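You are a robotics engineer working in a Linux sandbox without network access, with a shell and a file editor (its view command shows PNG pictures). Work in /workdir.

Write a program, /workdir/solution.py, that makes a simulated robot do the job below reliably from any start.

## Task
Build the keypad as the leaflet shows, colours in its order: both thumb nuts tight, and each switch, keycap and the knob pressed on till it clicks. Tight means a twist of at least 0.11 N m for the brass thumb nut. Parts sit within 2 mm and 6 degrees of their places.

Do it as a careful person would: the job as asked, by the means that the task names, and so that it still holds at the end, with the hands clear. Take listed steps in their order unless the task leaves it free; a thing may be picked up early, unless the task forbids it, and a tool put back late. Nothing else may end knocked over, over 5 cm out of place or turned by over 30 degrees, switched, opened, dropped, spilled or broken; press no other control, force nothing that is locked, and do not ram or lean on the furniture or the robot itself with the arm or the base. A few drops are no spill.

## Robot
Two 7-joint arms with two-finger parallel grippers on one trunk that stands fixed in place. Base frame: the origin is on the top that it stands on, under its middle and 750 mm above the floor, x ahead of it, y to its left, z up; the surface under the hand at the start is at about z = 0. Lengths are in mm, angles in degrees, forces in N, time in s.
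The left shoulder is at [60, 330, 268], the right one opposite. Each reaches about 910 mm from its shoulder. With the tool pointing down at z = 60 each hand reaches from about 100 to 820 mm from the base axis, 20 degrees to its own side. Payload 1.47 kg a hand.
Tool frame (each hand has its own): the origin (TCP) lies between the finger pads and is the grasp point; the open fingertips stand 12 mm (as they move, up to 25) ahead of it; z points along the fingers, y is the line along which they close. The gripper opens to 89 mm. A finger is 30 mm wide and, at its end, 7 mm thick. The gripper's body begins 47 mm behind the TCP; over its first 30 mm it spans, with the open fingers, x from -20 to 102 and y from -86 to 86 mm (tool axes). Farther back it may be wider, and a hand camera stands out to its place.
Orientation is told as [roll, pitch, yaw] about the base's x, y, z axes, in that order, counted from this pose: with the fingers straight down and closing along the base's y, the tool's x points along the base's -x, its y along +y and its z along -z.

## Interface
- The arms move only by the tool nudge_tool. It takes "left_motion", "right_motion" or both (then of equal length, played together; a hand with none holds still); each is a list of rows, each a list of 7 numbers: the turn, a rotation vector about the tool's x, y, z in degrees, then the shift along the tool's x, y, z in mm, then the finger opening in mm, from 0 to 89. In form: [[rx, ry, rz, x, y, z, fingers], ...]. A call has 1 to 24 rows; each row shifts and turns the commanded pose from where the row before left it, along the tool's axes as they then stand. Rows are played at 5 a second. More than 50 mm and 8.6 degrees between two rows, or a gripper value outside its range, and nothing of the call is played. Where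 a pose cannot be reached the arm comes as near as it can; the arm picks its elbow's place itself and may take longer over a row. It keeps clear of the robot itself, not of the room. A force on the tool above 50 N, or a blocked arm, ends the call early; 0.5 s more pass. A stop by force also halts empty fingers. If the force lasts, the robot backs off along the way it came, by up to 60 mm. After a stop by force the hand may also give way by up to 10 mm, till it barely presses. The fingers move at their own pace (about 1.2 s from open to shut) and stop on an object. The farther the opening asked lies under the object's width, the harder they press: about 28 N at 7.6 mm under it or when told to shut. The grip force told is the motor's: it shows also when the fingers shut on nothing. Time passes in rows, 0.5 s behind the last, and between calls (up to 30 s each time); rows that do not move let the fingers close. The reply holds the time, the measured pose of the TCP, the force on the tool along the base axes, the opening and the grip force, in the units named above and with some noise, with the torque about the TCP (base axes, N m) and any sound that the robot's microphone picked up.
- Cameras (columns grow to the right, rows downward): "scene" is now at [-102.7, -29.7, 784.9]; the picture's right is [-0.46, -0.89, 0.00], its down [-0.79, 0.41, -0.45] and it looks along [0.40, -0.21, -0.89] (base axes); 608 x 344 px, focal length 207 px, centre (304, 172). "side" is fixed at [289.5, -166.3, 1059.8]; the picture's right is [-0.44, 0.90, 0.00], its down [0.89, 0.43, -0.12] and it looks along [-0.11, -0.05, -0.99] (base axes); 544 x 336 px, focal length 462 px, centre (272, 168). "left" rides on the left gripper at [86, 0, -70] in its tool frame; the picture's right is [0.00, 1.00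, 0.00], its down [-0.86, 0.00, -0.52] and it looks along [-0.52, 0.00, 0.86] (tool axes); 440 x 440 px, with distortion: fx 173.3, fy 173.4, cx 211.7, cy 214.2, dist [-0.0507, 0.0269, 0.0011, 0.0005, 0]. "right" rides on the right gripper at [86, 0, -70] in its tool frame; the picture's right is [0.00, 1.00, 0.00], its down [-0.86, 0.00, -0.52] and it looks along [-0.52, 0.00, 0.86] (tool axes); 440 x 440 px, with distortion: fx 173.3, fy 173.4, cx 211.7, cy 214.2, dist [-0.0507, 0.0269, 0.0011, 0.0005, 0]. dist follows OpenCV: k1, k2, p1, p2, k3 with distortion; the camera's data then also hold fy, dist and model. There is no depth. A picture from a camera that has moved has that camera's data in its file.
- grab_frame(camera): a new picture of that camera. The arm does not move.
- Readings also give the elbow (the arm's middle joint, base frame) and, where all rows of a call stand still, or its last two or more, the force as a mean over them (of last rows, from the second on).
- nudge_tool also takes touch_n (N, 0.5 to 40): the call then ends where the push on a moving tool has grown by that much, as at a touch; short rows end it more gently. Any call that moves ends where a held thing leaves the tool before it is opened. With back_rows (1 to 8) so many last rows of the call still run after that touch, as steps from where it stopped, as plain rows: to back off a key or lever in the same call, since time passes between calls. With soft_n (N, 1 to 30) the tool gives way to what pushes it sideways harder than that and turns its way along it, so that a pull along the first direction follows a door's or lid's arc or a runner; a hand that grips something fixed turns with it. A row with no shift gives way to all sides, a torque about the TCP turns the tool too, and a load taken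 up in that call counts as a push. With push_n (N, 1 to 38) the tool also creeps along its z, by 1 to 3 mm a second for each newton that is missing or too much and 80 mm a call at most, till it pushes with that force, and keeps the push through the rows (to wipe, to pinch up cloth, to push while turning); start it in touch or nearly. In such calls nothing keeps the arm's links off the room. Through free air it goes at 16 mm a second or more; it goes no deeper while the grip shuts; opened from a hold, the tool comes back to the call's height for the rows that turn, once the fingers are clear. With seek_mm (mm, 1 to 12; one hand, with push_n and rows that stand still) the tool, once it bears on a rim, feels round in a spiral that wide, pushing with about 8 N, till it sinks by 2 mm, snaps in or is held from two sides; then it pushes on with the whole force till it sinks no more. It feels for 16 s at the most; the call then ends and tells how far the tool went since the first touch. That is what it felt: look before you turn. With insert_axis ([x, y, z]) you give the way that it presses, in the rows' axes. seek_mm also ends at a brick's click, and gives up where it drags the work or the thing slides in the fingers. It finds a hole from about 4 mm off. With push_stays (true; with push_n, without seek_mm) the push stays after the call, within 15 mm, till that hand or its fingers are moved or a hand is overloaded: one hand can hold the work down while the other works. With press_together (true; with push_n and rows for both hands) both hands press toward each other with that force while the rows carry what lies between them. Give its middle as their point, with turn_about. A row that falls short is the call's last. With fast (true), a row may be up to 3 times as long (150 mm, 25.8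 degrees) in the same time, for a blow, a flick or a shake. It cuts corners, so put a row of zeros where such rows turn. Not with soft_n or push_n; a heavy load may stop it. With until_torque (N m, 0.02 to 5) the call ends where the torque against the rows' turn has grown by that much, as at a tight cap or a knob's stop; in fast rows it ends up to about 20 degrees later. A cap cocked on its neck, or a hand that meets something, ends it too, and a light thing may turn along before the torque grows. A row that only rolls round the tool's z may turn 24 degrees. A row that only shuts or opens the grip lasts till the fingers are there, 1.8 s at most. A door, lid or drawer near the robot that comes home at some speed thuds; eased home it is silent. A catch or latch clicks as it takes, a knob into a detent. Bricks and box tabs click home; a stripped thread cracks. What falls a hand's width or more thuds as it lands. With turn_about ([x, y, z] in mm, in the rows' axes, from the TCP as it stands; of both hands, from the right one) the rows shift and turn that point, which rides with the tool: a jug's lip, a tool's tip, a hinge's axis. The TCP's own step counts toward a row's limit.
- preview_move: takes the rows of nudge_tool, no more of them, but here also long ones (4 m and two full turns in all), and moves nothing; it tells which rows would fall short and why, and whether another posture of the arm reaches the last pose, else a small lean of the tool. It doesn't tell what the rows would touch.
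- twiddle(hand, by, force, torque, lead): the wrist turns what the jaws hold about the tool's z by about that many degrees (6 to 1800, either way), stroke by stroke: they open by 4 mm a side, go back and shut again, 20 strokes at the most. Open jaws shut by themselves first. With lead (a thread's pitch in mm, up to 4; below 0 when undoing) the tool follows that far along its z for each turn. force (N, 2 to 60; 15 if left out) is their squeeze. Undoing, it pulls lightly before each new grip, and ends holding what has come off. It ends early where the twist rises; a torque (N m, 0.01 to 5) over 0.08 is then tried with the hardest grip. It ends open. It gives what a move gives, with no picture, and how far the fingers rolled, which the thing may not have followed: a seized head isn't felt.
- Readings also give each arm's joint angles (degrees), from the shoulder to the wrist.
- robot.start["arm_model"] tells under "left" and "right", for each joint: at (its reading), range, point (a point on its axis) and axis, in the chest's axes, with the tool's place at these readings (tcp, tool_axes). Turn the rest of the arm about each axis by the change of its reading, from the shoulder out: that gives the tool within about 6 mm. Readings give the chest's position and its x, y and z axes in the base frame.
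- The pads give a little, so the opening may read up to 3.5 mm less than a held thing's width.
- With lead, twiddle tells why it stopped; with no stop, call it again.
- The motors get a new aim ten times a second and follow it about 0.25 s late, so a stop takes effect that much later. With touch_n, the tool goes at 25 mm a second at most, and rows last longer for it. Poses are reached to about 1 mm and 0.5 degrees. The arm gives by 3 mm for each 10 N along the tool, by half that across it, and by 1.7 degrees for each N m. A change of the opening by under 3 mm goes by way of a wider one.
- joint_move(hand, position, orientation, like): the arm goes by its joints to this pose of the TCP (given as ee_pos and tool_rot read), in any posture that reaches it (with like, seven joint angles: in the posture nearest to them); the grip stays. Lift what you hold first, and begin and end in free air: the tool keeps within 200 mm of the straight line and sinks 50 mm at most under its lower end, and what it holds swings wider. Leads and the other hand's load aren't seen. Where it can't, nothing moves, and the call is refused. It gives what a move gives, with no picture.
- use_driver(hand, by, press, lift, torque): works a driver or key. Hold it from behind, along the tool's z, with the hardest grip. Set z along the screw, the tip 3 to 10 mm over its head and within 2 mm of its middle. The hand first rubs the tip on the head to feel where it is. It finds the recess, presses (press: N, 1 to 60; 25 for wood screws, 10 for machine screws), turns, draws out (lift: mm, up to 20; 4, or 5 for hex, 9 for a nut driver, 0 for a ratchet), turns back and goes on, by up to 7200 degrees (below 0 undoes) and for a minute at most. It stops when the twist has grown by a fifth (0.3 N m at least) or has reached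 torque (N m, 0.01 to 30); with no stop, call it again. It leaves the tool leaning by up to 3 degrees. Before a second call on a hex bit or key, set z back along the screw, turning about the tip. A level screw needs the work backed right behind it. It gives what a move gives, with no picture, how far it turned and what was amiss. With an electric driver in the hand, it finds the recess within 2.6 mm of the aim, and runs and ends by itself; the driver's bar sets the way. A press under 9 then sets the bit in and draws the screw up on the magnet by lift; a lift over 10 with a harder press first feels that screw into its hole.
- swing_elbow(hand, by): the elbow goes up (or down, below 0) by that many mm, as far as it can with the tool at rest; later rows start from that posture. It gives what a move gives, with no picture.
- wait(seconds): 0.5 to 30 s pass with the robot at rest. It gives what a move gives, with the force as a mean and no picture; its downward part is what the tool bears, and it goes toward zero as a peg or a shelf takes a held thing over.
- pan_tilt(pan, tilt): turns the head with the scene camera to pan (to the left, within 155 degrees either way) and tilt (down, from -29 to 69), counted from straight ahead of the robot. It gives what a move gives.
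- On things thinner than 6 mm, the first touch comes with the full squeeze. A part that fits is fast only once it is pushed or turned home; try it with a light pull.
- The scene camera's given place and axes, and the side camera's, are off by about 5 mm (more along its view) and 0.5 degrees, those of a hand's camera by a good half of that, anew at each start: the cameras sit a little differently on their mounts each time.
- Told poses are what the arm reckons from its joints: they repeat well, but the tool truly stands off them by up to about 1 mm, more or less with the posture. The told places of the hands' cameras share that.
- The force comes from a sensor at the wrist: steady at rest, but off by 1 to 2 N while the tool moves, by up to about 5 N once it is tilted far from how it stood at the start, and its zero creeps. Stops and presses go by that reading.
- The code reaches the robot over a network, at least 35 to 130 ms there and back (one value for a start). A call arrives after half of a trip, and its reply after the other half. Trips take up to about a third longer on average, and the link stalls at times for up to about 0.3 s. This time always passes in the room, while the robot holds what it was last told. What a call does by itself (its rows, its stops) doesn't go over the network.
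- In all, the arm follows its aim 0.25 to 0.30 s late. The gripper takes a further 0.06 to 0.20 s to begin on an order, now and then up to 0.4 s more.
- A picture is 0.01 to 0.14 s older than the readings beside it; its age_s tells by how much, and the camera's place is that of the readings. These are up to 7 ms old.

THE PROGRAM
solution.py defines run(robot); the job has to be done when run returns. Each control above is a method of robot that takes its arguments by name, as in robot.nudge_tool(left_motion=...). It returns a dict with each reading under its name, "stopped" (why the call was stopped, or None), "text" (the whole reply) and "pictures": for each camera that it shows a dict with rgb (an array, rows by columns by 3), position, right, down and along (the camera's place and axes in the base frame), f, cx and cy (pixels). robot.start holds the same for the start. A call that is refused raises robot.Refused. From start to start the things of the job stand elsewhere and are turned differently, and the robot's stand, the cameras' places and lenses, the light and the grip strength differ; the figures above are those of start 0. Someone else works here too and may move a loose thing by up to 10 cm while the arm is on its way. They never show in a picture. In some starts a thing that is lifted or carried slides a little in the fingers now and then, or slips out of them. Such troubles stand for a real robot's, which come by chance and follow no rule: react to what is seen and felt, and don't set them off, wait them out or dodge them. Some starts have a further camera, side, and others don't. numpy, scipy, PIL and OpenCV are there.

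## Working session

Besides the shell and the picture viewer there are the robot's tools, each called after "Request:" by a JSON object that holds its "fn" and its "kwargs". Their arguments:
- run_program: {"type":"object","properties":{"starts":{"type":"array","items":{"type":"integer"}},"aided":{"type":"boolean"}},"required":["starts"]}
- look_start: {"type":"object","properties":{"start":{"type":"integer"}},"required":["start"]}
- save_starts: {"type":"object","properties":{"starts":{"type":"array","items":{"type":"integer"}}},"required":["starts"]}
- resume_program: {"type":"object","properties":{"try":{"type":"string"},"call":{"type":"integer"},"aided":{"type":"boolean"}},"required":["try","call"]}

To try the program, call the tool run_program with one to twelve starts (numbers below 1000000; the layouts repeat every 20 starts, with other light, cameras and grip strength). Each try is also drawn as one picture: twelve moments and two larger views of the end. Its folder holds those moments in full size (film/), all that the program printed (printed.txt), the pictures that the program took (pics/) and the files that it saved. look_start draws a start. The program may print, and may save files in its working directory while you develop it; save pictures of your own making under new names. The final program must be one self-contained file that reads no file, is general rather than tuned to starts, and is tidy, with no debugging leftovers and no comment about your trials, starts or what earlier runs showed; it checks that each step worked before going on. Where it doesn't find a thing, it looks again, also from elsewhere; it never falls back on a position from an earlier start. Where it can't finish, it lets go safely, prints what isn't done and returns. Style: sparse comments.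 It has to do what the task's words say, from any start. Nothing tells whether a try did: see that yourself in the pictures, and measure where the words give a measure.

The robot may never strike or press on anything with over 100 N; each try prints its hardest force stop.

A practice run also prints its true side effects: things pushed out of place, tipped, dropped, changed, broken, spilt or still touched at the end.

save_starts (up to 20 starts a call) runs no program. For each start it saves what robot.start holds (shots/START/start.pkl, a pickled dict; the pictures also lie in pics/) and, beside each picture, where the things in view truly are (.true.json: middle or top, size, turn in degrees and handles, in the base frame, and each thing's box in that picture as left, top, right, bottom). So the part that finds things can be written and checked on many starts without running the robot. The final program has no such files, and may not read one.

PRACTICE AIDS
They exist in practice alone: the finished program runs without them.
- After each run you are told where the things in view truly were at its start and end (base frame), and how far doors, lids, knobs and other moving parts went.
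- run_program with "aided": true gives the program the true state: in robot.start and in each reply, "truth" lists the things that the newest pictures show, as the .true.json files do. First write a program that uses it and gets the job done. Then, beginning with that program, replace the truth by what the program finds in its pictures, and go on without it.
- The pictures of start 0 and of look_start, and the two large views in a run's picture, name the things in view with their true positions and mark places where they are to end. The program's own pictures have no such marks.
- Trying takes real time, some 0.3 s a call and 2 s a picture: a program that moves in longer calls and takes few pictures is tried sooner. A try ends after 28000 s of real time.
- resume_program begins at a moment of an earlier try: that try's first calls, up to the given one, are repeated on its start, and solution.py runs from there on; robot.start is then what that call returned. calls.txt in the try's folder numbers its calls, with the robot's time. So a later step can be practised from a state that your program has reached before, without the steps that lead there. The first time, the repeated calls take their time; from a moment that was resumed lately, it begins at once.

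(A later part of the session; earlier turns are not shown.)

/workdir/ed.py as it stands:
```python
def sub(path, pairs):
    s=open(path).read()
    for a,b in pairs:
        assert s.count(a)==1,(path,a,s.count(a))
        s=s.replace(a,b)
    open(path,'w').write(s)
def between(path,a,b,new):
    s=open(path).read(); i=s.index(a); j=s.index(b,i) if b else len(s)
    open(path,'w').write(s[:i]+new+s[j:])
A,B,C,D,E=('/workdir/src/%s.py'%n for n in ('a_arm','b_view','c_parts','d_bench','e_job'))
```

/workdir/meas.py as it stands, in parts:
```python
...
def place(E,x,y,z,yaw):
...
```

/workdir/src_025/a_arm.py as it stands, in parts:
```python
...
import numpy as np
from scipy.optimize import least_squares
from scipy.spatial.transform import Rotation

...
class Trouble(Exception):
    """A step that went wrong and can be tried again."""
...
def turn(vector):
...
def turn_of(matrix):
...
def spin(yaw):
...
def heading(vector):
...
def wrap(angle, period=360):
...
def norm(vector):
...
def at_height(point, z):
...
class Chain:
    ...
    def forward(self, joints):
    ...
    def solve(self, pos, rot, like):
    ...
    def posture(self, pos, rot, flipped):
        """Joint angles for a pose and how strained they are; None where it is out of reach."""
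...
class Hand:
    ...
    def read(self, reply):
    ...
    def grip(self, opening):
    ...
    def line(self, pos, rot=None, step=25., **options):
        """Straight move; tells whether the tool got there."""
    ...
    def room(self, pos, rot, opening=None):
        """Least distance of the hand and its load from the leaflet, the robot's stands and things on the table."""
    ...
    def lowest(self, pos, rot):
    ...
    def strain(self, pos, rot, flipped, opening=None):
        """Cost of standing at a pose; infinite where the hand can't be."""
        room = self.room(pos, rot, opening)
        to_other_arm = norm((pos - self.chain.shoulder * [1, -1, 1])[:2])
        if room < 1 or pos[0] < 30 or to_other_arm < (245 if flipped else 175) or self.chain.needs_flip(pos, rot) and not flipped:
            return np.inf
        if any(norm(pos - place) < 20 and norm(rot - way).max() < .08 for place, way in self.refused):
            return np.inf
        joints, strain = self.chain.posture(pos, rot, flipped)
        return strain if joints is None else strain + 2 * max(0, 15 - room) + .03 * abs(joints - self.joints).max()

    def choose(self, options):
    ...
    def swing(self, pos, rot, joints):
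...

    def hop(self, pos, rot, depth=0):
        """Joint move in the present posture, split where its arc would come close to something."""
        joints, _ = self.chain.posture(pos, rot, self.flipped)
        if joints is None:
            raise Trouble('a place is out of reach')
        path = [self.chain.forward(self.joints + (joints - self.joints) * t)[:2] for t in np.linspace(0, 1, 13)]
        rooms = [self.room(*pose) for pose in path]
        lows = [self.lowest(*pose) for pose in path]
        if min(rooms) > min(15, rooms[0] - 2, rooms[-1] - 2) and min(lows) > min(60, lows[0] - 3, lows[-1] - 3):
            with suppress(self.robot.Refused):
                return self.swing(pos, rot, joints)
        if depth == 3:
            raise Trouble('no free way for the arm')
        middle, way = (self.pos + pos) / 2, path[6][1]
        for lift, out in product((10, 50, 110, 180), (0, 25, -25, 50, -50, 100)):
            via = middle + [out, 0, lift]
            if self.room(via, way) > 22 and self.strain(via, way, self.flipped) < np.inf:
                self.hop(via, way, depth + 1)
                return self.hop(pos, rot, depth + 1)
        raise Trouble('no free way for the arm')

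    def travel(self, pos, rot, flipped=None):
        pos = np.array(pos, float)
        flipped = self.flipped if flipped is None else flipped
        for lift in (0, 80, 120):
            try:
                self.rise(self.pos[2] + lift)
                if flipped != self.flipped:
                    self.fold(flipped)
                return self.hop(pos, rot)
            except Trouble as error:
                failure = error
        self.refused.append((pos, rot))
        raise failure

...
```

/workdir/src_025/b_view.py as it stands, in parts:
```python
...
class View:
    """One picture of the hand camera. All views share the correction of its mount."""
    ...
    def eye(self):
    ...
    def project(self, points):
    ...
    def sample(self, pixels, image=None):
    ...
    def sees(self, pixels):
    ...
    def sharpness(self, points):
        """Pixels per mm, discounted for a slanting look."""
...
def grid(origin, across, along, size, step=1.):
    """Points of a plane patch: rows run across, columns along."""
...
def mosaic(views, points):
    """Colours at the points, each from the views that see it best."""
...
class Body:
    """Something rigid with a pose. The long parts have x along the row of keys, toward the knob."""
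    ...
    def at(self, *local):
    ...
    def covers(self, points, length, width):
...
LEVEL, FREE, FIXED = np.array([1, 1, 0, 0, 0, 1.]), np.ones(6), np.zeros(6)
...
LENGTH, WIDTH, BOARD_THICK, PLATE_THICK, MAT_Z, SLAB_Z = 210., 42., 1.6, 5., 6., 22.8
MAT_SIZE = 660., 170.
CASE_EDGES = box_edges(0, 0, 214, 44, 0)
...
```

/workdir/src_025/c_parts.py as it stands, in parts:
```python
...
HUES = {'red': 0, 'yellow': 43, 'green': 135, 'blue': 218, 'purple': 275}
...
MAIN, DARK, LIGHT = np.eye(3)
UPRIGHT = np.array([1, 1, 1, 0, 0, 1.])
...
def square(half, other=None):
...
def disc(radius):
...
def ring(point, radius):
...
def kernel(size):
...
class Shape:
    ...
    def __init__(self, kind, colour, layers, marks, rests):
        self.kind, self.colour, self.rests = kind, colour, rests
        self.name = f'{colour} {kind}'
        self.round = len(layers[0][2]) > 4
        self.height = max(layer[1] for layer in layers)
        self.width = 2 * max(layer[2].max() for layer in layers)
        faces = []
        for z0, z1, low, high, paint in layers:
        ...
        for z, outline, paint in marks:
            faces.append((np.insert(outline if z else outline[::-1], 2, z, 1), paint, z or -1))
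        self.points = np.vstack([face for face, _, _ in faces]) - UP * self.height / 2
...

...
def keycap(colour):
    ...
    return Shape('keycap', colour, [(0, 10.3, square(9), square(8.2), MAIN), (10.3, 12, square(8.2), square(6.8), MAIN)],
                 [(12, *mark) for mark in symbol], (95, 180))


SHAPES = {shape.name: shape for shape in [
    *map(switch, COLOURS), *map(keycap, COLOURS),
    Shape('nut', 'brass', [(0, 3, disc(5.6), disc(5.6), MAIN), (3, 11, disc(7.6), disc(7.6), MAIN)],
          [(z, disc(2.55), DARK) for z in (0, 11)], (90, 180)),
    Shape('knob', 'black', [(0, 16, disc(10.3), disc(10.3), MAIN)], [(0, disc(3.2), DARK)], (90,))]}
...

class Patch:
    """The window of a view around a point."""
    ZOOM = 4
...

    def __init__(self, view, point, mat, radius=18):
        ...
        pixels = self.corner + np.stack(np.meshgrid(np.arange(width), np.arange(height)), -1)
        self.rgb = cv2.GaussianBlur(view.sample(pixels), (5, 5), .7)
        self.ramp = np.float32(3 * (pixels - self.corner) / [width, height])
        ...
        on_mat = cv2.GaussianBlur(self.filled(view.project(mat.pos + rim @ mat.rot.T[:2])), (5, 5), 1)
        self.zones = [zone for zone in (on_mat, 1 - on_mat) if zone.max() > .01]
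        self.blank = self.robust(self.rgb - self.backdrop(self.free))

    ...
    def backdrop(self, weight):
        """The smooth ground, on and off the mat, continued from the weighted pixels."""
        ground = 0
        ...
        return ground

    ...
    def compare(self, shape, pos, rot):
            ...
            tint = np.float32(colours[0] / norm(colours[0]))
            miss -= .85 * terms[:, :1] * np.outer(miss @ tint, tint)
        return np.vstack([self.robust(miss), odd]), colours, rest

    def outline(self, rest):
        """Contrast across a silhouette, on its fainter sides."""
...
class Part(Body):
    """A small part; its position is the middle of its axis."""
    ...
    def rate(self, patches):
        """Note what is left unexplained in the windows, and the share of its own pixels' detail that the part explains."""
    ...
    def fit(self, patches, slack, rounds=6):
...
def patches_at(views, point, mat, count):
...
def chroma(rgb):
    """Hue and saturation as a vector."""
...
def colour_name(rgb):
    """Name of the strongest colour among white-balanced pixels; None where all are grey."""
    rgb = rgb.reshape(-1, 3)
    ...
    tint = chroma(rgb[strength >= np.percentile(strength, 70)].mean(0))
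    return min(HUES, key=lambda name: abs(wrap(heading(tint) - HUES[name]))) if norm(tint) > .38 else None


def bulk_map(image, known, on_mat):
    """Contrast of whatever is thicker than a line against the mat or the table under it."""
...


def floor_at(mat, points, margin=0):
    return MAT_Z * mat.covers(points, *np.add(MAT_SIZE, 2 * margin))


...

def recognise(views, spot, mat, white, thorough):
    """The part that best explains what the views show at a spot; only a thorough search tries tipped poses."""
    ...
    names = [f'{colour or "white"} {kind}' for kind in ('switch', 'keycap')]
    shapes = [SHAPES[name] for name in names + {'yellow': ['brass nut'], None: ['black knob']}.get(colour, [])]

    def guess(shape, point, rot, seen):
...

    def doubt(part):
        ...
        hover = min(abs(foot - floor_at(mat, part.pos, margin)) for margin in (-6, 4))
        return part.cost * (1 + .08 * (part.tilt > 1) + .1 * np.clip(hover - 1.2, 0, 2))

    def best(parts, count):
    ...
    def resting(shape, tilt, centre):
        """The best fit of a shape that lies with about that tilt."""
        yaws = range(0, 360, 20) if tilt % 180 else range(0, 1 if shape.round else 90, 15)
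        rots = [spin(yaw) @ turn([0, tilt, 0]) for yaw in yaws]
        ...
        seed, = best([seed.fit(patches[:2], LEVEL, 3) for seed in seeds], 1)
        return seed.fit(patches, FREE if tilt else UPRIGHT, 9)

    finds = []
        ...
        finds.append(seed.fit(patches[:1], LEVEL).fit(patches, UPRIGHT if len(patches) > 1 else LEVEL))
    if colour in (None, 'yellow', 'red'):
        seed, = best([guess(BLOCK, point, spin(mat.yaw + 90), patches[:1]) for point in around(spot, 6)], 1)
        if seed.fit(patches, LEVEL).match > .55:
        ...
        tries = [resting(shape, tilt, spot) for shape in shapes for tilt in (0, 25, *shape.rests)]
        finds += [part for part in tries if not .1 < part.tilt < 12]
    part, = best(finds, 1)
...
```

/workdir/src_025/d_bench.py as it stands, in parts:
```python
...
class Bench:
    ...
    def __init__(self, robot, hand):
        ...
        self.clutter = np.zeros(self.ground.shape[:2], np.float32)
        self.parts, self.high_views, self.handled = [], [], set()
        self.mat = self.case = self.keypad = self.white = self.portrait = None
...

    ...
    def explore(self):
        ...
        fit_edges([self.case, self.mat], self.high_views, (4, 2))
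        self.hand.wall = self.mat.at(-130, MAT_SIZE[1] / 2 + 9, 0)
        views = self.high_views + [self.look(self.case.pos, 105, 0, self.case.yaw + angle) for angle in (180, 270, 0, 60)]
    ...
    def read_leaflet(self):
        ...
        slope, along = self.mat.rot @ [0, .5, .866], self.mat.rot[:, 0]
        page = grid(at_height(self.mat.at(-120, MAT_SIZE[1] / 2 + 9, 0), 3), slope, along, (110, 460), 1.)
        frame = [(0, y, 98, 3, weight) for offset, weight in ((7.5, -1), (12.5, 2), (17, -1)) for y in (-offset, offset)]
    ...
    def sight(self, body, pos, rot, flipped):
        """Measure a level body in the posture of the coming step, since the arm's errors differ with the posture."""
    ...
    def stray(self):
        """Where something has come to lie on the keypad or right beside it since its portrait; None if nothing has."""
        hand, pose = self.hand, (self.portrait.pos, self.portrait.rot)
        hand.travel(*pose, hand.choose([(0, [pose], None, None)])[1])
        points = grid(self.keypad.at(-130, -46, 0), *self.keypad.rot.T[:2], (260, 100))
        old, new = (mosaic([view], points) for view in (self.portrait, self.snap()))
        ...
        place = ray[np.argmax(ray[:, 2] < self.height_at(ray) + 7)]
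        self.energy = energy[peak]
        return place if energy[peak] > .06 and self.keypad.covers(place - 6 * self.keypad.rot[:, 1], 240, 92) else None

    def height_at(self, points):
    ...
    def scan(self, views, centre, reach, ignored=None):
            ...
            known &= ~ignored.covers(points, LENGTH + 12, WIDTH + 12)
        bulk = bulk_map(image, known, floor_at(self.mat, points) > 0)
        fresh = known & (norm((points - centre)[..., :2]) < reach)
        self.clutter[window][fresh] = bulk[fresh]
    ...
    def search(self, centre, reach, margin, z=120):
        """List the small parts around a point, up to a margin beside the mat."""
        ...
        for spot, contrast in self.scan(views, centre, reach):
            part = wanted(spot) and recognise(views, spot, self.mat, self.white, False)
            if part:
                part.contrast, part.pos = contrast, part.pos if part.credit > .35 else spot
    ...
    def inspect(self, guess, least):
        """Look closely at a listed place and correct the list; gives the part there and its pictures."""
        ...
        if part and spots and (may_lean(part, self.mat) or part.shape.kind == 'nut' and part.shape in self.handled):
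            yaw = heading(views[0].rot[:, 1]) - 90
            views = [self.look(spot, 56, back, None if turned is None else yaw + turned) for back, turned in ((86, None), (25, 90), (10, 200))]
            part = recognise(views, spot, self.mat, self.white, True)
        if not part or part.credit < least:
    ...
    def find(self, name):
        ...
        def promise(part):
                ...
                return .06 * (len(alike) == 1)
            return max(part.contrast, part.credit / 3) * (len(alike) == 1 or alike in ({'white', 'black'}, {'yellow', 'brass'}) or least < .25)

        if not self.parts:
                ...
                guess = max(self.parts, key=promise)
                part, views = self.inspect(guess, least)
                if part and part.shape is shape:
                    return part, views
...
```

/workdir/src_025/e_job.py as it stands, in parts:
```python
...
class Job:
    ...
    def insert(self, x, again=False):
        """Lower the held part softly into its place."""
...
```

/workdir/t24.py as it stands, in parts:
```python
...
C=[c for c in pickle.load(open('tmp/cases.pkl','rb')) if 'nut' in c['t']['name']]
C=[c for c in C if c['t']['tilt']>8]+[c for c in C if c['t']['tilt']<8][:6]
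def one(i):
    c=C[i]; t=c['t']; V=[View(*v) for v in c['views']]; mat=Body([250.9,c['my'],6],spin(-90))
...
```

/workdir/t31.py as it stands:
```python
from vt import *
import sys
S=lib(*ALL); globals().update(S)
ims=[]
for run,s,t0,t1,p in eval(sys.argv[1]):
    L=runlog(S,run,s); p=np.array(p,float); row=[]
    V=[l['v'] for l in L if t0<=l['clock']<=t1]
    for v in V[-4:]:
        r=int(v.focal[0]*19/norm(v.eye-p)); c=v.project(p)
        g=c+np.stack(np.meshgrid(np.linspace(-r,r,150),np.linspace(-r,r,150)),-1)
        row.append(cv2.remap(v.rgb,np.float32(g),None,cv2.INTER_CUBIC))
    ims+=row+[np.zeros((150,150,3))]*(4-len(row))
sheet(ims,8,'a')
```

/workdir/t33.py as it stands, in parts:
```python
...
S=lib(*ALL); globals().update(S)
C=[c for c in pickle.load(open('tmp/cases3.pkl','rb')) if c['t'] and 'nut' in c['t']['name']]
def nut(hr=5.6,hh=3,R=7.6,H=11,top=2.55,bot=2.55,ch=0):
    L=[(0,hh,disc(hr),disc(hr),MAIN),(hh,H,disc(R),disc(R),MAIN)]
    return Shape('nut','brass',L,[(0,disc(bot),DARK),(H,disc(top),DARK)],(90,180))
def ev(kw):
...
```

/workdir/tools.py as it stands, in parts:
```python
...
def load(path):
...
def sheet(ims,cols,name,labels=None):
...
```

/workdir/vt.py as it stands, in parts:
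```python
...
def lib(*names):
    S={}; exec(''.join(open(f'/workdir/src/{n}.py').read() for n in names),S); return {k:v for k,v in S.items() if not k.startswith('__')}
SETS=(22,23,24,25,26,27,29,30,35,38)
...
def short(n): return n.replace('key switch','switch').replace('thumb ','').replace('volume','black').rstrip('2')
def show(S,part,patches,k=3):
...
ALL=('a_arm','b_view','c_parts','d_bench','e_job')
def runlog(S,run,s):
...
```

View /workdir/tmp/a.png

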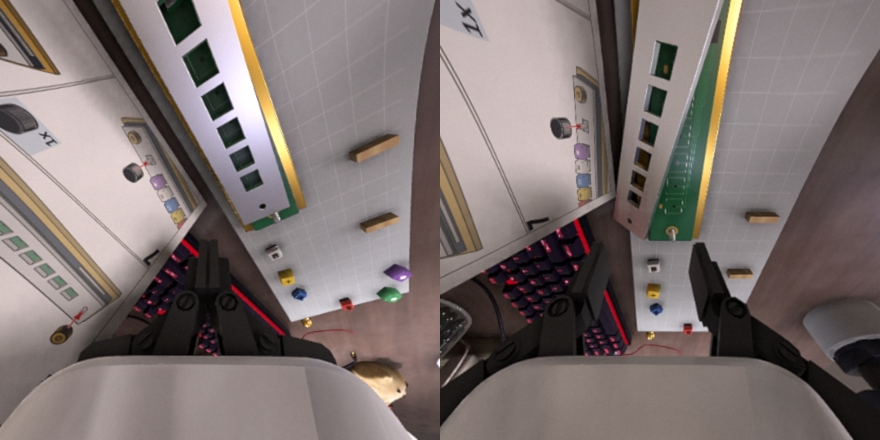

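```bash
cd /workdir
python3 - <<'E'
from ed import *
sub(A,[("from scipy.optimize import least_squares\n","from scipy.ndimage import median_filter\nfrom scipy.optimize import least_squares\n"),
("""        if any(norm(pos - place) < 20 and norm(rot - way).max() < .08 for place, way in self.refused):
            return np.inf
        joints, strain = self.chain.posture(pos, rot, flipped)
""","""        joints, strain = self.chain.posture(pos, rot, flipped)
        strain += 150 * sum(norm(pos - place) < 20 and norm(rot - way).max() < .08 for place, way in self.refused)
""")])
between(A,"    def hop(self","    def travel(",'''    def is_clear(self, path):
        rooms, lows = np.array([(self.room(*pose), self.lowest(*pose)) for pose in path]).T
        return rooms.min() > min(15, rooms[0] - 2, rooms[-1] - 2) and lows.min() > min(60, lows[0] - 3, lows[-1] - 3)

    def glide(self, pos, rot):
        """Straight move, if the present posture can follow it with room to spare; tells whether the tool got there."""
        shift, twist, joints = pos - self.pos, turn_of(self.rot.T @ rot), self.joints
        shares = np.linspace(0, 1, int(max(norm(shift) / 20, norm(twist) / 10)) + 3)
        path = [(self.pos + share * shift, self.rot @ turn(share * twist)) for share in shares]
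        for pose in path[1:]:
            before, joints = joints, self.chain.solve(*pose, joints)
            if joints is None or abs(joints - before).max() > 35 or (abs(joints[4]) > 90) != self.flipped:
                return False
        return self.is_clear(path) and self.line(pos, rot) and norm(turn_of(self.rot.T @ rot)) < 2

    def hop(self, pos, rot, depth=0):
        """Move in the present posture: by the joints, else straight, else by way of a place with more room."""
        joints, _ = self.chain.posture(pos, rot, self.flipped)
        if joints is None:
            raise Trouble('a place is out of reach')
        path = [self.chain.forward(self.joints + (joints - self.joints) * t)[:2] for t in np.linspace(0, 1, 13)]
        if self.is_clear(path):
            with suppress(self.robot.Refused):
                return self.swing(pos, rot, joints)
        if self.glide(pos, rot):
            return None
        middle, way = (self.pos + pos) / 2, path[6][1]
        for lift, out in product((10, 50, 110, 180), (0, 25, -25, 50, -50, 100)):
            via = middle + [out, 0, lift]
            if depth < 3 and self.room(via, way) > 22 and self.strain(via, way, self.flipped) < np.inf:
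                self.hop(via, way, depth + 1)
                return self.hop(pos, rot, depth + 1)
        raise Trouble('no free way for the arm')

''')
sub(C,[("[(12, *mark) for mark in symbol], (95, 180))","[(0, square(2.1), DARK), *((12, *mark) for mark in symbol)], (101, 180))"),
("[(0, 3, disc(5.6), disc(5.6), MAIN), (3, 11, disc(7.6), disc(7.6), MAIN)]","[(0, 2.5, disc(5.8), disc(5.8), MAIN), (2.5, 11, disc(7.6), disc(7.6), MAIN)]"),
("""        self.zones = [zone for zone in (on_mat, 1 - on_mat) if zone.max() > .01]
""","""        page = np.maximum(((point - mat.pos) @ mat.rot)[:2] + disc(45) - [0, half[1] + GUTTER], [-np.inf, 0])
        on_page = cv2.GaussianBlur(self.filled(view.project(page_points(mat, *page.T))), (5, 5), 1) * (1 - on_mat) * page[:, 1].any()
        self.zones = [zone for zone in (on_mat, on_page, 1 - on_mat - on_page) if zone.max() > .01]
"""),
("The smooth ground, on and off the mat, continued","The smooth ground of mat, leaflet and table, continued"),
("""class Patch:
""",'''def page_points(mat, along, up):
    """Points of the leaflet, which leans behind the mat."""
    return mat.pos + np.stack([along, MAT_SIZE[1] / 2 + GUTTER + .5 * up, 3 - MAT_Z + .866 * up], -1) @ mat.rot.T


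class Patch:
''')])
sub(B,[("MAT_SIZE = 660., 170.","MAT_SIZE, GUTTER = (660., 170.), 9.")])
between(C,"def bulk_map","def floor_at",'''def difference(image, backdrop):
    miss = (image - backdrop) / (backdrop.mean(-1, keepdims=True) + 30)
    return norm(miss - .5 * miss.mean(-1, keepdims=True))


def bulk_map(image, known, on_mat, gutter):
    """Contrast of whatever is thicker than a line against the mat, the table or the rows of the gutter behind the mat."""
    contrast = np.full(known.shape, .3, np.float32)
    for zone in map(np.uint8, (on_mat, ~on_mat)):
        inside = (known & (cv2.erode(zone, kernel(7)) > 0))[..., None]
        sums = cv2.blur(cv2.blur(np.dstack([image, np.ones_like(contrast)]) * inside, (45, 45)), (45, 45))
        filled = np.where(inside, image, sums[..., :3] / (sums[..., 3:] + 1e-6))
        backdrop = np.float32(cv2.medianBlur(np.uint8(filled.clip(0, 255)), 45))
        contrast = np.minimum(contrast, difference(image, backdrop) + 1 - cv2.dilate(zone, kernel(9)))
    contrast[gutter] = np.minimum(contrast[gutter], difference(image[gutter], median_filter(image[gutter], (1, 71, 1))))
    return cv2.morphologyEx(cv2.morphologyEx(contrast * known, cv2.MORPH_CLOSE, kernel(5)), cv2.MORPH_OPEN, kernel(7))


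''')
sub(D,[("floor_at(self.mat, points) > 0)\n        fresh","floor_at(self.mat, points) > 0, abs(points[:, 0, 0] - self.hand.wall[0] + 7) < 11)\n        fresh"),
("self.hand.wall = self.mat.at(-130, MAT_SIZE[1] / 2 + 9, 0)","self.hand.wall = page_points(self.mat, -130, 0)"),
("grid(at_height(self.mat.at(-120, MAT_SIZE[1] / 2 + 9, 0), 3), slope","grid(page_points(self.mat, -120, 0), slope")])
E
cat > t35.py <<'E'
import os; os.environ['OMP_NUM_THREADS']=os.environ['OPENBLAS_NUM_THREADS']='1'
from vt import *
import sys, multiprocessing as mp
cv2.setNumThreads(1)
S=lib(*ALL); globals().update(S)
pat=sys.argv[1]; import re
C=[c for f in sys.argv[3:] or ('cases3',) for c in pickle.load(open(f'tmp/{f}.pkl','rb')) if c['t'] and re.search(pat,c['t']['name'])]
def one(a):
    i,k=a; c=C[i]; t=c['t']; V=[View(*v) for v in c['views']]; mat=Body([250.9,c['my'],6],spin(-90))
    d=np.random.default_rng(i*10+k).normal(size=2)*2
    p=recognise(V,np.array([*np.add(t['centre'][:2],d),11.]),mat,c['white'],True)
    if p is None: return False,(c['id'],'none'),0
    e=norm((p.pos-t['centre'])); te=abs(p.tilt-t['tilt'])
    ok=p.shape.name==short(t['name']) and te<14 and e<3.5 and p.credit>.35
    return ok,(c['id'],short(t['name']),t['tilt'],'->',p.shape.name,round(p.tilt),round(float(e),1),round(float(p.match),2),round(float(p.edge),2)),p.credit
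jobs=[(i,k) for i,c in enumerate(C) for k in range(int(sys.argv[2]) if c['t']['tilt']>8 else 1)]
with mp.Pool(2) as P: R=P.map(one,jobs,1)
for ok,m,_ in R:
    if not ok: print(*m)
print(sum(r[0] for r in R),len(R),'mean credit',np.mean([r[2] for r in R]).round(2))
E
time python3 t35.py . 1
```

```text
(25, 45, 360) brass nut 90 -> brass nut 0 3.7 0.36 0.14
(25, 45, 510) brass nut 90 -> brass nut 0 2.7 0.36 0.13
(25, 45, 1126) blue keycap 123 -> blue switch 0 7.3 0.04 0.21
(25, 45, 1210) blue keycap 123 -> blue keycap 106 2.7 0.17 0.34
(25, 45, 1392) blue keycap 123 -> blue keycap 31 3.0 0.13 0.19
(25, 45, 1675) blue keycap 123 -> blue switch 35 2.9 0.21 0.24
(25, 49, 1434) blue switch 105 -> blue switch 90 2.1 0.3 0.13
(25, 49, 1656) blue switch 105 -> blue switch 114 5.9 0.42 0.04
(25, 54, 499) brass nut 90 -> brass nut 73 1.8 0.58 0.15
(25, 54, 543) brass nut 180 -> brass nut 0 1.8 0.84 0.3
(25, 54, 1526) brass nut 180 -> brass nut 0 1.8 0.82 0.28
28 39 mean credit 0.56
real	2m29.211s
user	4m55.409s
sys	0m0.467s
```

```bash
cd /workdir; cat > t36.py <<'E'
import os; os.environ['OMP_NUM_THREADS']=os.environ['OPENBLAS_NUM_THREADS']='1'
from vt import *
import sys
S=lib(*ALL); globals().update(S)
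C={c['id']:c for c in pickle.load(open('tmp/cases3.pkl','rb'))}; ims=[]
for i in eval(sys.argv[1]):
    c=C[i]; t=c['t']; V=[View(*v) for v in c['views']]; mat=Body([250.9,c['my'],6],spin(-90)); sp=at_height(t['centre'],11)
    p=recognise(V,sp,mat,c['white'],True); P=patches_at(V,sp,mat,3); print(i,t['centre'],p.shape.name,p.pos.round(1),round(p.tilt),round(p.match,2),[round(norm(v.eye-sp)) for v in V])
    ims+=[cv2.resize(np.float32(x),(100,300)) for x in show(S,p,P,2)]+[np.zeros((300,100,3))]*(3-len(P))
sheet(ims,12,'a')
E
python3 t36.py '[(25,45,1126),(25,45,1210),(25,49,1434),(25,49,1656),(25,45,360),(25,54,499),(25,54,543),(25,44,724)]'
```

```text
(25, 45, 1126) [343.0, -184.0, 12.0] blue keycap [ 342.9 -185.1    9.5] 30 0.16 [113, 164, 125]
(25, 45, 1210) [343.0, -184.0, 12.0] blue keycap [ 343.8 -182.9    9.8] 107 0.17 [113, 131, 165]
(25, 49, 1434) [323.0, 84.0, 7.0] blue switch [319.6  80.    6. ] 115 0.17 [116, 132, 146]
(25, 49, 1656) [323.0, 84.0, 7.0] blue switch [327.5  87.1   4. ] 105 0.45 [118, 146, 146]
(25, 45, 360) [249.0, 57.0, 8.0] brass nut [248.1  58.1   7.4] 83 0.45 [113, 128, 138]
(25, 54, 499) [156.0, -4.0, 8.0] brass nut [156.1  -3.1   8.2] 90 0.58 [117, 132, 146]
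(25, 54, 543) [195.0, -62.0, 12.0] brass nut [194.9 -61.1  10.5] 0 0.84 [118, 132, 146]
(25, 44, 724) [341.0, -365.0, 12.0] green switch [ 340.8 -365.6   12. ] 81 0.51 [134, 161, 159]
```

View /workdir/tmp/a.png

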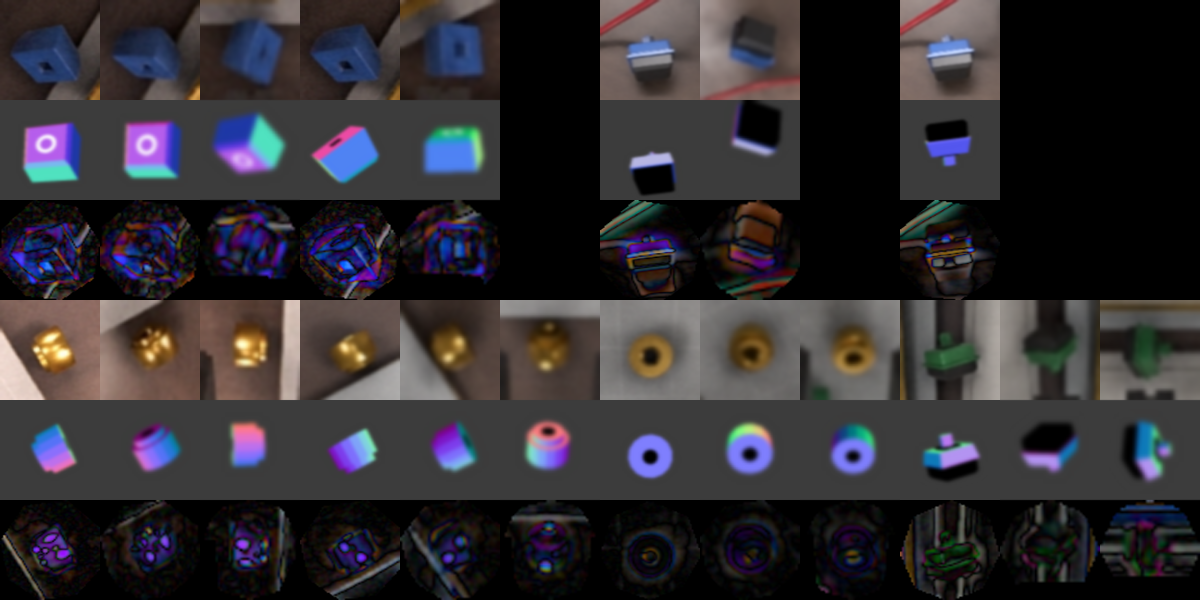

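```bash
cd /workdir; cat > t37.py <<'E'
import os; os.environ['OMP_NUM_THREADS']=os.environ['OPENBLAS_NUM_THREADS']='1'
from vt import *
S=lib(*ALL); globals().update(S)
C=[c for c in pickle.load(open('tmp/cases3.pkl','rb')) if c['t'] and 'nut' in c['t']['name']]
sh=SHAPES['brass nut']
for c in C:
    t=c['t']; mat=Body([250.9,c['my'],6],spin(-90)); p=np.array(t['centre'],float); P=patches_at([View(*v) for v in c['views']],p,mat,3); out=[]
    f=floor_at(mat,p)
    for tilt in (0,180):
        b=Part(sh,at_height(p,f+5.5),turn([0,tilt,0])).fit(P,LEVEL); c1=b.cost; b.fit(P,UPRIGHT); out+=['|',tilt,round(c1,2),round(b.cost,2),round(b.pos[2]-f-5.5,1)]
    ss=sorted([Part(sh,at_height(p,f+7.6),spin(y)@turn([0,90,0])).rate(P) for y in range(0,360,15)],key=lambda q:q.cost)
    a=ss[0].fit(P,LEVEL,9); b=Part(sh,a.pos,spin(180)@a.rot).fit(P,LEVEL,9)
    print(c['id'],t['tilt'],t['yaw'],*out,'| side',round(a.cost,2),round(heading(a.rot[:,2])),round(b.cost,2))
E
python3 t37.py
```

```text
(25, 44, 430) 0 6.0 | 0 17.82 17.82 0.0 | 180 21.12 19.6 1.4 | side 30.15 -61 30.83
(25, 45, 360) 90 -2.0 | 0 42.62 42.41 -0.5 | 180 43.81 43.81 0.0 | side 37.04 88 40.06
(25, 45, 510) 90 -2.0 | 0 47.31 47.26 -0.1 | 180 49.18 47.53 2.6 | side 41.29 88 43.33
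(25, 45, 599) 0 -136.0 | 0 8.42 8.2 0.5 | 180 12.16 9.44 2.4 | side 16.78 -120 17.17
(25, 48, 385) 0 -86.0 | 0 11.53 11.42 -0.2 | 180 13.88 12.77 1.2 | side 20.44 -120 20.78
(25, 48, 460) 0 -37.0 | 0 4.68 4.6 -0.3 | 180 7.29 5.07 2.0 | side 11.26 -120 11.13
(25, 48, 506) 0 -35.0 | 0 5.97 5.89 -0.3 | 180 8.71 6.36 2.2 | side 12.76 -28 13.53
(25, 49, 551) 0 -150.0 | 0 9.16 8.92 0.6 | 180 12.19 9.81 2.7 | side 14.58 -31 15.82
(25, 54, 499) 90 -89.0 | 0 31.84 31.82 0.1 | 180 32.72 32.13 1.5 | side 27.04 179 28.79
(25, 54, 543) 180 -21.0 | 0 7.26 6.84 -0.8 | 180 7.61 7.32 0.7 | side 12.46 122 12.08
(25, 54, 1526) 180 27.0 | 0 6.63 6.36 -1.2 | 180 6.57 6.57 0.0 | side 10.32 0 10.36
```

```bash
cd /workdir; python3 - <<'E'
from ed import *
sub(C,[("            faces.append((np.insert(outline if z else outline[::-1], 2, z, 1), paint, z or -1))",
"            on_top = z == self.height\n            faces.append((np.insert(outline if on_top else outline[::-1], 2, z, 1), paint, z if on_top else -1))")])
sub('t33.py',[("hr=5.6,hh=3,","hr=5.8,hh=2.5,"),("[(0,disc(bot),DARK)","[(ch,disc(bot),DARK)"),
("K=[{}]+","C=[c for c in C if c['t']['tilt']>8]\nK=[dict(ch=a,bot=b) for a in (0,1.5,2.5,4) for b in (2.55,3)]+[dict(ch=2,hr=a,hh=b) for a in (5,5.8,6.4) for b in (2,3)]#")])
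E
python3 t33.py
```

```text
{'ch': 0, 'bot': 2.55} {90: 35.12, 180: 7.09}
{'ch': 0, 'bot': 3} {90: 35.18, 180: 7.56}
{'ch': 1.5, 'bot': 2.55} {90: 35.06, 180: 7.31}
{'ch': 1.5, 'bot': 3} {90: 35.12, 180: 7.72}
{'ch': 2.5, 'bot': 2.55} {90: 35.12, 180: 7.48}
{'ch': 2.5, 'bot': 3} {90: 35.13, 180: 8.02}
{'ch': 4, 'bot': 2.55} {90: 35.23, 180: 7.78}
{'ch': 4, 'bot': 3} {90: 35.28, 180: 8.32}
{'ch': 2, 'hr': 5, 'hh': 2} {90: 35.45, 180: 7.22}
{'ch': 2, 'hr': 5, 'hh': 3} {90: 35.77, 180: 7.66}
{'ch': 2, 'hr': 5.8, 'hh': 2} {90: 35.14, 180: 7.27}
{'ch': 2, 'hr': 5.8, 'hh': 3} {90: 35.2, 180: 7.57}
{'ch': 2, 'hr': 6.4, 'hh': 2} {90: 35.34, 180: 7.27}
{'ch': 2, 'hr': 6.4, 'hh': 3} {90: 35.22, 180: 7.43}
```

```bash
cd /workdir; python3 - <<'E'
from ed import *
sub(C,[("            on_top = z == self.height\n            faces.append((np.insert(outline if on_top else outline[::-1], 2, z, 1), paint, z if on_top else -1))","            faces.append((np.insert(outline if z else outline[::-1], 2, z, 1), paint, z or -1))"),
("""        return part.cost * (1 + .08 * (part.tilt > 1) + .1 * np.clip(hover - 1.2, 0, 2))
""","""        if 1 < part.tilt < 179:
            return part.cost * (1.08 + .1 * np.clip(hover - 1.2, 0, 2))
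        return part.cost * (1 - .07 * (part.tilt > 1 and part.shape.kind == 'nut') + .1 * np.clip(hover - .6, 0, 5))
"""),
("""        return seed.fit(patches, FREE if tilt else UPRIGHT, 9)
""","""        seeds = best([Part(shape, seed.pos, spin(yaw) @ seed.rot).rate(patches) for yaw in yaws], 2)
        seed, = best([seed.fit(patches, LEVEL, 3) for seed in seeds], 1)
        return seed.fit(patches, FREE if tilt % 180 else UPRIGHT, 9)
"""),
("yaws = range(0, 360, 20) if tilt % 180","yaws = range(0, 360, 18) if tilt % 180")])
E
time python3 t35.py . 1; time python3 t35.py 'nut' 1 cases
```

```text
(25, 45, 360) brass nut 90 -> brass nut 180 2.9 0.33 0.13
(25, 45, 1126) blue keycap 123 -> blue switch 41 2.7 0.12 0.19
(25, 45, 1210) blue keycap 123 -> blue keycap 42 4.9 0.22 0.3
(25, 45, 1392) blue keycap 123 -> blue keycap 29 2.8 0.13 0.19
(25, 45, 1675) blue keycap 123 -> blue switch 34 3.0 0.22 0.23
(25, 49, 1434) blue switch 105 -> blue switch 113 6.5 0.35 0.04
(25, 49, 1656) blue switch 105 -> blue switch 114 6.2 0.42 0.03
(25, 54, 499) brass nut 90 -> brass nut 32 2.9 0.56 0.19
31 39 mean credit 0.56
(19, 27) brass nut 43 -> brass nut 25 1.9 0.73 0.16
(22, 4, 223) brass nut 0 -> brass nut 19 2.2 0.81 0.22
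(24, 44, 260) brass nut 0 -> brass nut 180 0.5 0.89 0.69
(24, 45, 'search', 181) brass nut 90 -> brass nut 180 2.7 0.43 0.17
(24, 45, 'search', 411) brass nut 90 -> brass nut 180 3.3 0.42 0.18
(24, 54, 482) brass nut 90 -> brass nut 51 2.8 0.6 0.29
(24, 54, 752) brass nut 90 -> brass nut 107 2.5 0.64 0.21
21 28 mean credit 0.72
real	3m7.642s
user	6m12.232s
sys	0m0.441s

real	1m30.392s
user	2m57.773s
sys	0m0.239s
```

```bash
cd /workdir; cat > t38.py <<'E'
import os; os.environ['OMP_NUM_THREADS']=os.environ['OPENBLAS_NUM_THREADS']='1'
from vt import *
src=''.join(open(f'/workdir/src/{n}.py').read() for n in ALL).replace("        finds += [part for part in tries if","        print([(round(p.tilt),round(heading(p.rot[:,2])),p.pos.round(1).tolist(),round(float(p.cost),1),round(float(doubt(p)),1)) for p in finds+tries if p.shape.kind=='nut'])\n        finds += [part for part in tries if")
S={}; exec(src,S); globals().update({k:v for k,v in S.items() if not k.startswith('__')})
C=[c for c in pickle.load(open('tmp/cases3.pkl','rb')) if c['t']]
for i,c in enumerate(C):
    if c['id'] in ((25,45,360),(25,54,499)):
        t=c['t']; V=[View(*v) for v in c['views']]; mat=Body([250.9,c['my'],6],spin(-90)); d=np.random.default_rng(i*10).normal(size=2)*2; print(t['centre'],d)
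        recognise(V,np.array([*np.add(t['centre'][:2],d),11.]),mat,c['white'],True)
E
python3 t38.py
```

```text
[249.0, 57.0, 8.0] [-0.87  2.37]
[(0, 0, [248.5, 59.1, 5.0], 43.9, 43.9), (0, 0, [248.3, 59.3, 5.2], 44.0, 44.0), (26, 136, [248.2, 59.6, 5.9], 41.0, 46.2), (88, -10, [247.3, 59.1, 6.7], 41.7, 45.0), (180, -3, [248.7, 59.1, 6.0], 45.2, 42.1)]
[156.0, -4.0, 8.0] [2.79 1.68]
[(0, 0, [154.7, -3.0, 5.5], 27.3, 27.3), (0, 0, [157.9, -2.9, 7.9], 26.0, 30.8), (32, -172, [158.6, -2.8, 8.1], 24.6, 26.6), (95, 82, [157.6, -3.0, 10.0], 24.7, 29.0), (180, -2, [157.8, -3.1, 9.9], 26.8, 35.2)]
```

```bash
cd /workdir; cp src/c_parts.py tmp/c_before_matt.py; python3 - <<'E'
from ed import *
sub(C,[("cv2.GaussianBlur(view.sample(pixels), (5, 5), .7)","cv2.GaussianBlur(matt(view.sample(pixels)), (5, 5), .7)"),
("class Patch:\n",'''def matt(rgb):
    """The picture without the highlights on brass."""
    red, green, blue = np.moveaxis(rgb, -1, 0)
    brass = (blue < .5 * red) & (green > .55 * red) & (green < red)
    if brass.sum() < 30:
        return rgb
    usual = np.median(rgb[brass], 0)
    near = cv2.dilate(np.uint8(brass), kernel(7)) * (blue < .85 * red) | cv2.morphologyEx(np.uint8(brass), cv2.MORPH_CLOSE, kernel(9))
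    gleam = near * np.clip(np.minimum(red / usual[0] - 1.1, green / usual[1] - 1.15) / .15, 0, 1)
    return rgb + np.float32(gleam[..., None] * (1.1 * usual - rgb))


class Patch:
''')])
E
python3 t38.py; python3 t37.py | cut -c1-120;  python3 t35.py 'nut|yellow' 2 cases cases3
```

```text
[249.0, 57.0, 8.0] [-0.87  2.37]
[(0, 0, [248.4, 57.8, 5.4], 21.0, 21.0), (0, 0, [248.4, 57.5, 5.5], 21.0, 21.0), (32, 74, [247.8, 55.2, 7.8], 19.6, 21.2), (90, 88, [248.4, 57.6, 7.7], 15.2, 16.4), (180, -9, [248.4, 57.9, 7.7], 21.1, 23.1)]
[156.0, -4.0, 8.0] [2.79 1.68]
[(0, 0, [156.2, -3.1, 5.2], 19.1, 19.1), (0, 0, [157.4, -3.3, 7.0], 18.5, 20.2), (32, -178, [158.5, -3.1, 7.8], 16.3, 17.6), (94, 179, [156.5, -3.2, 8.5], 16.2, 17.5), (180, 3, [156.2, -3.1, 7.9], 19.3, 21.4)]
(25, 44, 430) 0 6.0 | 0 18.55 18.49 0.1 | 180 22.28 20.36 1.9 | side 29.87 -1 31.23
(25, 45, 360) 90 -2.0 | 0 21.49 21.49 0.0 | 180 22.46 21.55 2.1 | side 15.74 88 18.83
(25, 45, 510) 90 -2.0 | 0 27.67 27.51 -0.0 | 180 29.34 27.74 2.6 | side 22.51 89 25.06
(25, 45, 599) 0 -136.0 | 0 10.74 10.43 0.6 | 180 13.69 11.65 2.2 | side 18.5 -120 18.5
(25, 48, 385) 0 -86.0 | 0 11.22 11.15 -0.2 | 180 13.64 12.52 1.2 | side 19.97 -120 20.25
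(25, 48, 460) 0 -37.0 | 0 5.35 5.32 -0.1 | 180 8.35 5.77 2.2 | side 11.31 -119 11.42
(25, 48, 506) 0 -35.0 | 0 6.47 6.47 0.0 | 180 9.94 6.9 2.4 | side 12.93 -26 13.47
(25, 49, 551) 0 -150.0 | 0 9.3 8.99 0.6 | 180 12.29 9.83 2.8 | side 14.69 -44 15.6
(25, 54, 499) 90 -89.0 | 0 20.98 20.62 1.5 | 180 22.73 21.22 3.5 | side 18.59 180 20.35
(25, 54, 543) 180 -21.0 | 0 6.92 6.87 -0.3 | 180 8.74 7.36 2.0 | side 12.71 75 11.61
(25, 54, 1526) 180 27.0 | 0 6.5 6.21 -1.1 | 180 6.58 6.41 0.7 | side 10.29 1 10.5
(19, 27) brass nut 43 -> brass nut 25 1.0 0.75 0.19
(19, 27) brass nut 43 -> brass nut 25 1.0 0.74 0.21
(22, 4, 223) brass nut 0 -> brass nut 19 2.2 0.82 0.23
(22, 16, 846) yellow keycap 23 -> brass nut 25 4.2 0.62 0.25
(24, 44, 260) brass nut 0 -> brass nut 180 0.5 0.88 0.66
(24, 45, 528) brass nut 90 -> brass nut 107 1.5 0.69 0.18
(24, 45, 'search', 411) brass nut 90 -> brass nut 180 2.9 0.66 0.21
(24, 47, 'search', 663) yellow switch 76 -> brass nut 53 6.0 0.76 0.15
(24, 54, 482) brass nut 90 -> brass nut 180 2.7 0.64 0.13
(24, 54, 752) brass nut 90 -> brass nut 19 0.9 0.73 0.26
(24, 54, 752) brass nut 90 -> brass nut 22 0.9 0.72 0.24
(24, 56, 1011) yellow keycap 23 -> yellow keycap 0 2.6 0.6 0.46
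(25, 54, 499) brass nut 90 -> brass nut 31 2.7 0.7 0.22
(25, 54, 543) brass nut 180 -> brass nut 0 1.2 0.82 0.31
(25, 54, 543) brass nut 180 -> brass nut 0 1.2 0.82 0.3
77 92 mean credit 0.76
```

```bash
cd /workdir; python3 - <<'E'
from ed import *
sub(C,[("np.minimum(red / usual[0] - 1.1, green / usual[1] - 1.15) / .15","np.minimum((red / usual[0] - 1.1) / .15, (green / (red + 1) - usual[1] / usual[0] - .02) / .05)")])
E
python3 t35.py 'nut|yellow' 2 cases cases3
```

```text
(19, 27) brass nut 43 -> brass nut 25 0.9 0.75 0.19
(19, 27) brass nut 43 -> brass nut 25 1.1 0.74 0.21
(22, 4, 223) brass nut 0 -> brass nut 19 2.1 0.82 0.22
(22, 16, 846) yellow keycap 23 -> brass nut 95 2.9 0.67 0.28
(22, 16, 846) yellow keycap 23 -> brass nut 25 4.3 0.64 0.26
(24, 44, 260) brass nut 0 -> brass nut 180 0.5 0.88 0.68
(24, 45, 'search', 411) brass nut 90 -> brass nut 180 3.2 0.65 0.21
(24, 45, 'search', 729) brass nut 90 -> brass nut 180 2.5 0.67 0.24
(24, 47, 'search', 663) yellow switch 76 -> brass nut 53 6.0 0.76 0.15
(24, 54, 752) brass nut 90 -> brass nut 25 1.0 0.71 0.23
(24, 54, 752) brass nut 90 -> brass nut 25 0.8 0.72 0.24
(24, 56, 1011) yellow keycap 23 -> brass nut 104 3.1 0.7 0.4
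(25, 54, 499) brass nut 90 -> brass nut 24 1.8 0.64 0.19
(25, 54, 543) brass nut 180 -> brass nut 0 1.2 0.83 0.31
(25, 54, 543) brass nut 180 -> brass nut 0 1.2 0.83 0.3
77 92 mean credit 0.76
```

```bash
cd /workdir; sed -i 's/miss -= .85 \* terms/miss -= .55 * terms/' src/c_parts.py; python3 t35.py 'nut|yellow' 2 cases cases3
```

```text
(19, 27) brass nut 43 -> brass nut 25 1.0 0.65 0.21
(22, 4, 223) brass nut 0 -> brass nut 16 2.1 0.81 0.22
(22, 16, 846) yellow keycap 23 -> yellow keycap 0 2.3 0.44 0.38
(22, 16, 846) yellow keycap 23 -> yellow keycap 0 2.3 0.44 0.36
(24, 44, 260) brass nut 0 -> brass nut 180 0.8 0.86 0.66
(24, 45, 'search', 411) brass nut 90 -> brass nut 180 3.0 0.58 0.2
(24, 45, 'search', 411) brass nut 90 -> brass nut 180 2.7 0.59 0.21
(24, 45, 'search', 729) brass nut 90 -> brass nut 180 3.2 0.58 0.23
(24, 47, 'search', 663) yellow switch 76 -> brass nut 54 6.0 0.66 0.13
(24, 54, 482) brass nut 90 -> brass nut 180 3.7 0.47 0.12
(24, 54, 752) brass nut 90 -> brass nut 24 0.8 0.58 0.25
(24, 56, 1011) yellow keycap 23 -> yellow keycap 21 4.4 0.51 0.18
(25, 54, 543) brass nut 180 -> brass nut 0 1.2 0.79 0.31
(25, 54, 543) brass nut 180 -> brass nut 0 1.2 0.79 0.3
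78 92 mean credit 0.73
```

```bash
cd /workdir; python3 - <<'E'
from ed import *
sub(C,[("(1 - .07 * (part.tilt > 1 and part.shape.kind == 'nut') + .1 * np.clip(hover - .6, 0, 5))","(1 + .1 * np.clip(hover - .6, 0, 5))")])
E
cat > t39.py <<'E'
from vt import *
S=lib(*ALL); globals().update(S)
out={}
def tint(V,p,white):
    V=[v for v in V if v.sees(v.project(ring(p,8))).all()]
    if not V: return
    v=max(V,key=lambda v:v.sharpness(p))
    if v.sharpness(p)<.5: return
    rgb=(v.sample(v.project(grid(p-[6,6,0],*np.eye(3)[:2],(13,13))))/white).reshape(-1,3); st=np.ptp(rgb,axis=1)/(rgb.max(1)+20)
    t=chroma(rgb[st>=np.percentile(st,70)].mean(0)); return heading(t)%360 if heading(t)<-30 else heading(t),norm(t)
for run,ss in ((25,(40,41,43,44,45,48,49,50,54,55)),(24,(42,46,56,58))):
  for s in ss:
    L=runlog(S,run,s); yp=[t for l in L for t in l['truth'] if t['name']=='switch plate'][0]['centre'][1]; mat=Body([250.9,yp+125,6],spin(-90))
    white=np.median(mosaic([l['v'] for l in L[:10]],grid(mat.at(-320,-80,0),*mat.rot.T[:2],(640,160),4)),(0,1)); white/=white.mean()
    G=[l for l in L if 'search' in l['tag']][:22]; V=[l['v'] for l in G]
    T={(short(t['name']),tuple(t['centre'][:2])) for l in G for t in l['truth'] if t['size'][0]<50 and t['centre'][2]<20}|{('block',(199,yp+d)) for d in (-42,42,208,292)}
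    for n,c in T:
        r=tint(V,np.array([*c,11.]),white)
        if r: out.setdefault(n,[]).append(r)
for n,v in sorted(out.items()):
    v=np.array(v); print(n,len(v),'hue',np.percentile(v[:,0],[0,10,90,100]).round(),'sat',np.percentile(v[:,1],[0,10,90,100]).round(2))
E
python3 t39.py
```

```text
black knob 1 hue [245. 245. 245. 245.] sat [0.16 0.16 0.16 0.16]
block 56 hue [30. 32. 35. 35.] sat [0.34 0.35 0.41 0.42]
blue keycap 16 hue [ 18. 216. 221. 221.] sat [0.01 0.42 0.67 0.68]
blue switch 15 hue [ 10.  75. 223. 280.] sat [0.01 0.02 0.64 0.65]
brass nut 29 hue [  1.  38.  44. 251.] sat [0.01 0.25 0.75 0.77]
green keycap 14 hue [134. 135. 139. 167.] sat [0.02 0.51 0.55 0.56]
green switch 15 hue [ 13. 135. 187. 277.] sat [0.01 0.12 0.54 0.54]
purple keycap 14 hue [271. 271. 275. 275.] sat [0.45 0.46 0.48 0.5 ]
purple switch 16 hue [209. 256. 274. 324.] sat [0.01 0.01 0.47 0.47]
red keycap 14 hue [  1.   1.   2. 213.] sat [0.02 0.66 0.69 0.69]
red switch 14 hue [ -7.  -3.   2. 208.] sat [0.05 0.53 0.66 0.67]
white keycap 14 hue [12. 21. 32. 33.] sat [0.05 0.05 0.07 0.09]
white switch 14 hue [ 12.  15. 174. 205.] sat [0.01 0.01 0.08 0.11]
yellow keycap 15 hue [ 15.  46.  52. 209.] sat [0.04 0.39 0.74 0.75]
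yellow switch 18 hue [ 44.  45. 201. 228.] sat [0.02 0.03 0.71 0.76]
```

```bash
cd /workdir; python3 - <<'E'
from ed import *
sub(C,[("""    return min(HUES, key=lambda name: abs(wrap(heading(tint) - HUES[name]))) if norm(tint) > .38 else None
""","""    name = min(HUES, key=lambda name: abs(wrap(heading(tint) - HUES[name])))
    return name if norm(tint) > (.5 if name in ('red', 'yellow') else .34) else None
"""),
("None where all are grey.","None where all are grey or brown."),
("def recognise(views, spot, mat, white, thorough):","def recognise(views, spot, mat, white, thorough, loose=SHAPES):"),
("""    shapes = [SHAPES[name] for name in names + {'yellow': ['brass nut'], None: ['black knob']}.get(colour, [])]
""","""    shapes = [SHAPES[name] for name in names + {'yellow': ['brass nut'], None: ['black knob']}.get(colour, []) if name in loose]
    if not shapes:
        return None
"""),
("    if colour in (None, 'yellow', 'red'):\n","    if colour is None:\n")])
sub(D,[("self.parts, self.high_views, self.handled = [], [], set()","self.parts, self.high_views, self.handled, self.loose = [], [], set(), [*SHAPES, 'brass nut']"),
("recognise(views, spot, self.mat, self.white, False)\n            if part:","recognise(views, spot, self.mat, self.white, False, self.loose)\n            if part:"),
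("recognise(views, spot, self.mat, self.white, False)\n        if part and spots","recognise(views, spot, self.mat, self.white, False, self.loose)\n        if part and spots"),
("recognise(views, spot, self.mat, self.white, True)","recognise(views, spot, self.mat, self.white, True, self.loose)"),
("""            yaw = heading(views[0].rot[:, 1]) - 90
""","""            yaw = heading(views[0].rot[:, 1]) - 90
            self.hand.grip(42)
"""),
("""        self.energy = energy[peak]
        return place if energy[peak] > .06 and self.keypad.covers(place - 6 * self.keypad.rot[:, 1], 240, 92) else None
""","""        return at_height(place, max(place[2], 12)) if energy[peak] > .1 else None
"""),
('"""Where something has come to lie on the keypad or right beside it since','"""Where something has come to lie on the keypad or near it since'),
("grid(self.keypad.at(-130, -46, 0), *self.keypad.rot.T[:2], (260, 100))","grid(self.keypad.at(-130, -46, 0), *self.keypad.rot.T[:2], (260, 104))"),
("""            return max(part.contrast, part.credit / 3) * (len(alike) == 1 or alike in ({'white', 'black'}, {'yellow', 'brass'}) or least < .25)
""","""            if len(alike) == 1 and shape.colour in HUES:
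                return .1 + max(part.contrast, 0)
            return max(part.contrast, part.credit / 3) * (len(alike) == 1 or alike in ({'white', 'black'}, {'yellow', 'brass'}) or least < .25)
"""),
("""                part, views = self.inspect(guess, least)
""","""                vivid = shape.colour in HUES and (shape in self.handled or least < .35)
                part, views = self.inspect(guess, .08 if vivid else least)
""")])
E
grep -n "least" src/d_bench.py | head -20
```

```text
213:    def inspect(self, guess, least):
225:        if not part or part.credit < least:
265:            if part.shape is shape and part.credit > least:
274:            return max(part.contrast, part.credit / 3) * (len(alike) == 1 or alike in ({'white', 'black'}, {'yellow', 'brass'}) or least < .25)
278:        for least, z in ((.35, 120), (.3, 90), (.2, 140), (.2, None)):
281:                vivid = shape.colour in HUES and (shape in self.handled or least < .35)
282:                part, views = self.inspect(guess, .08 if vivid else least)
```

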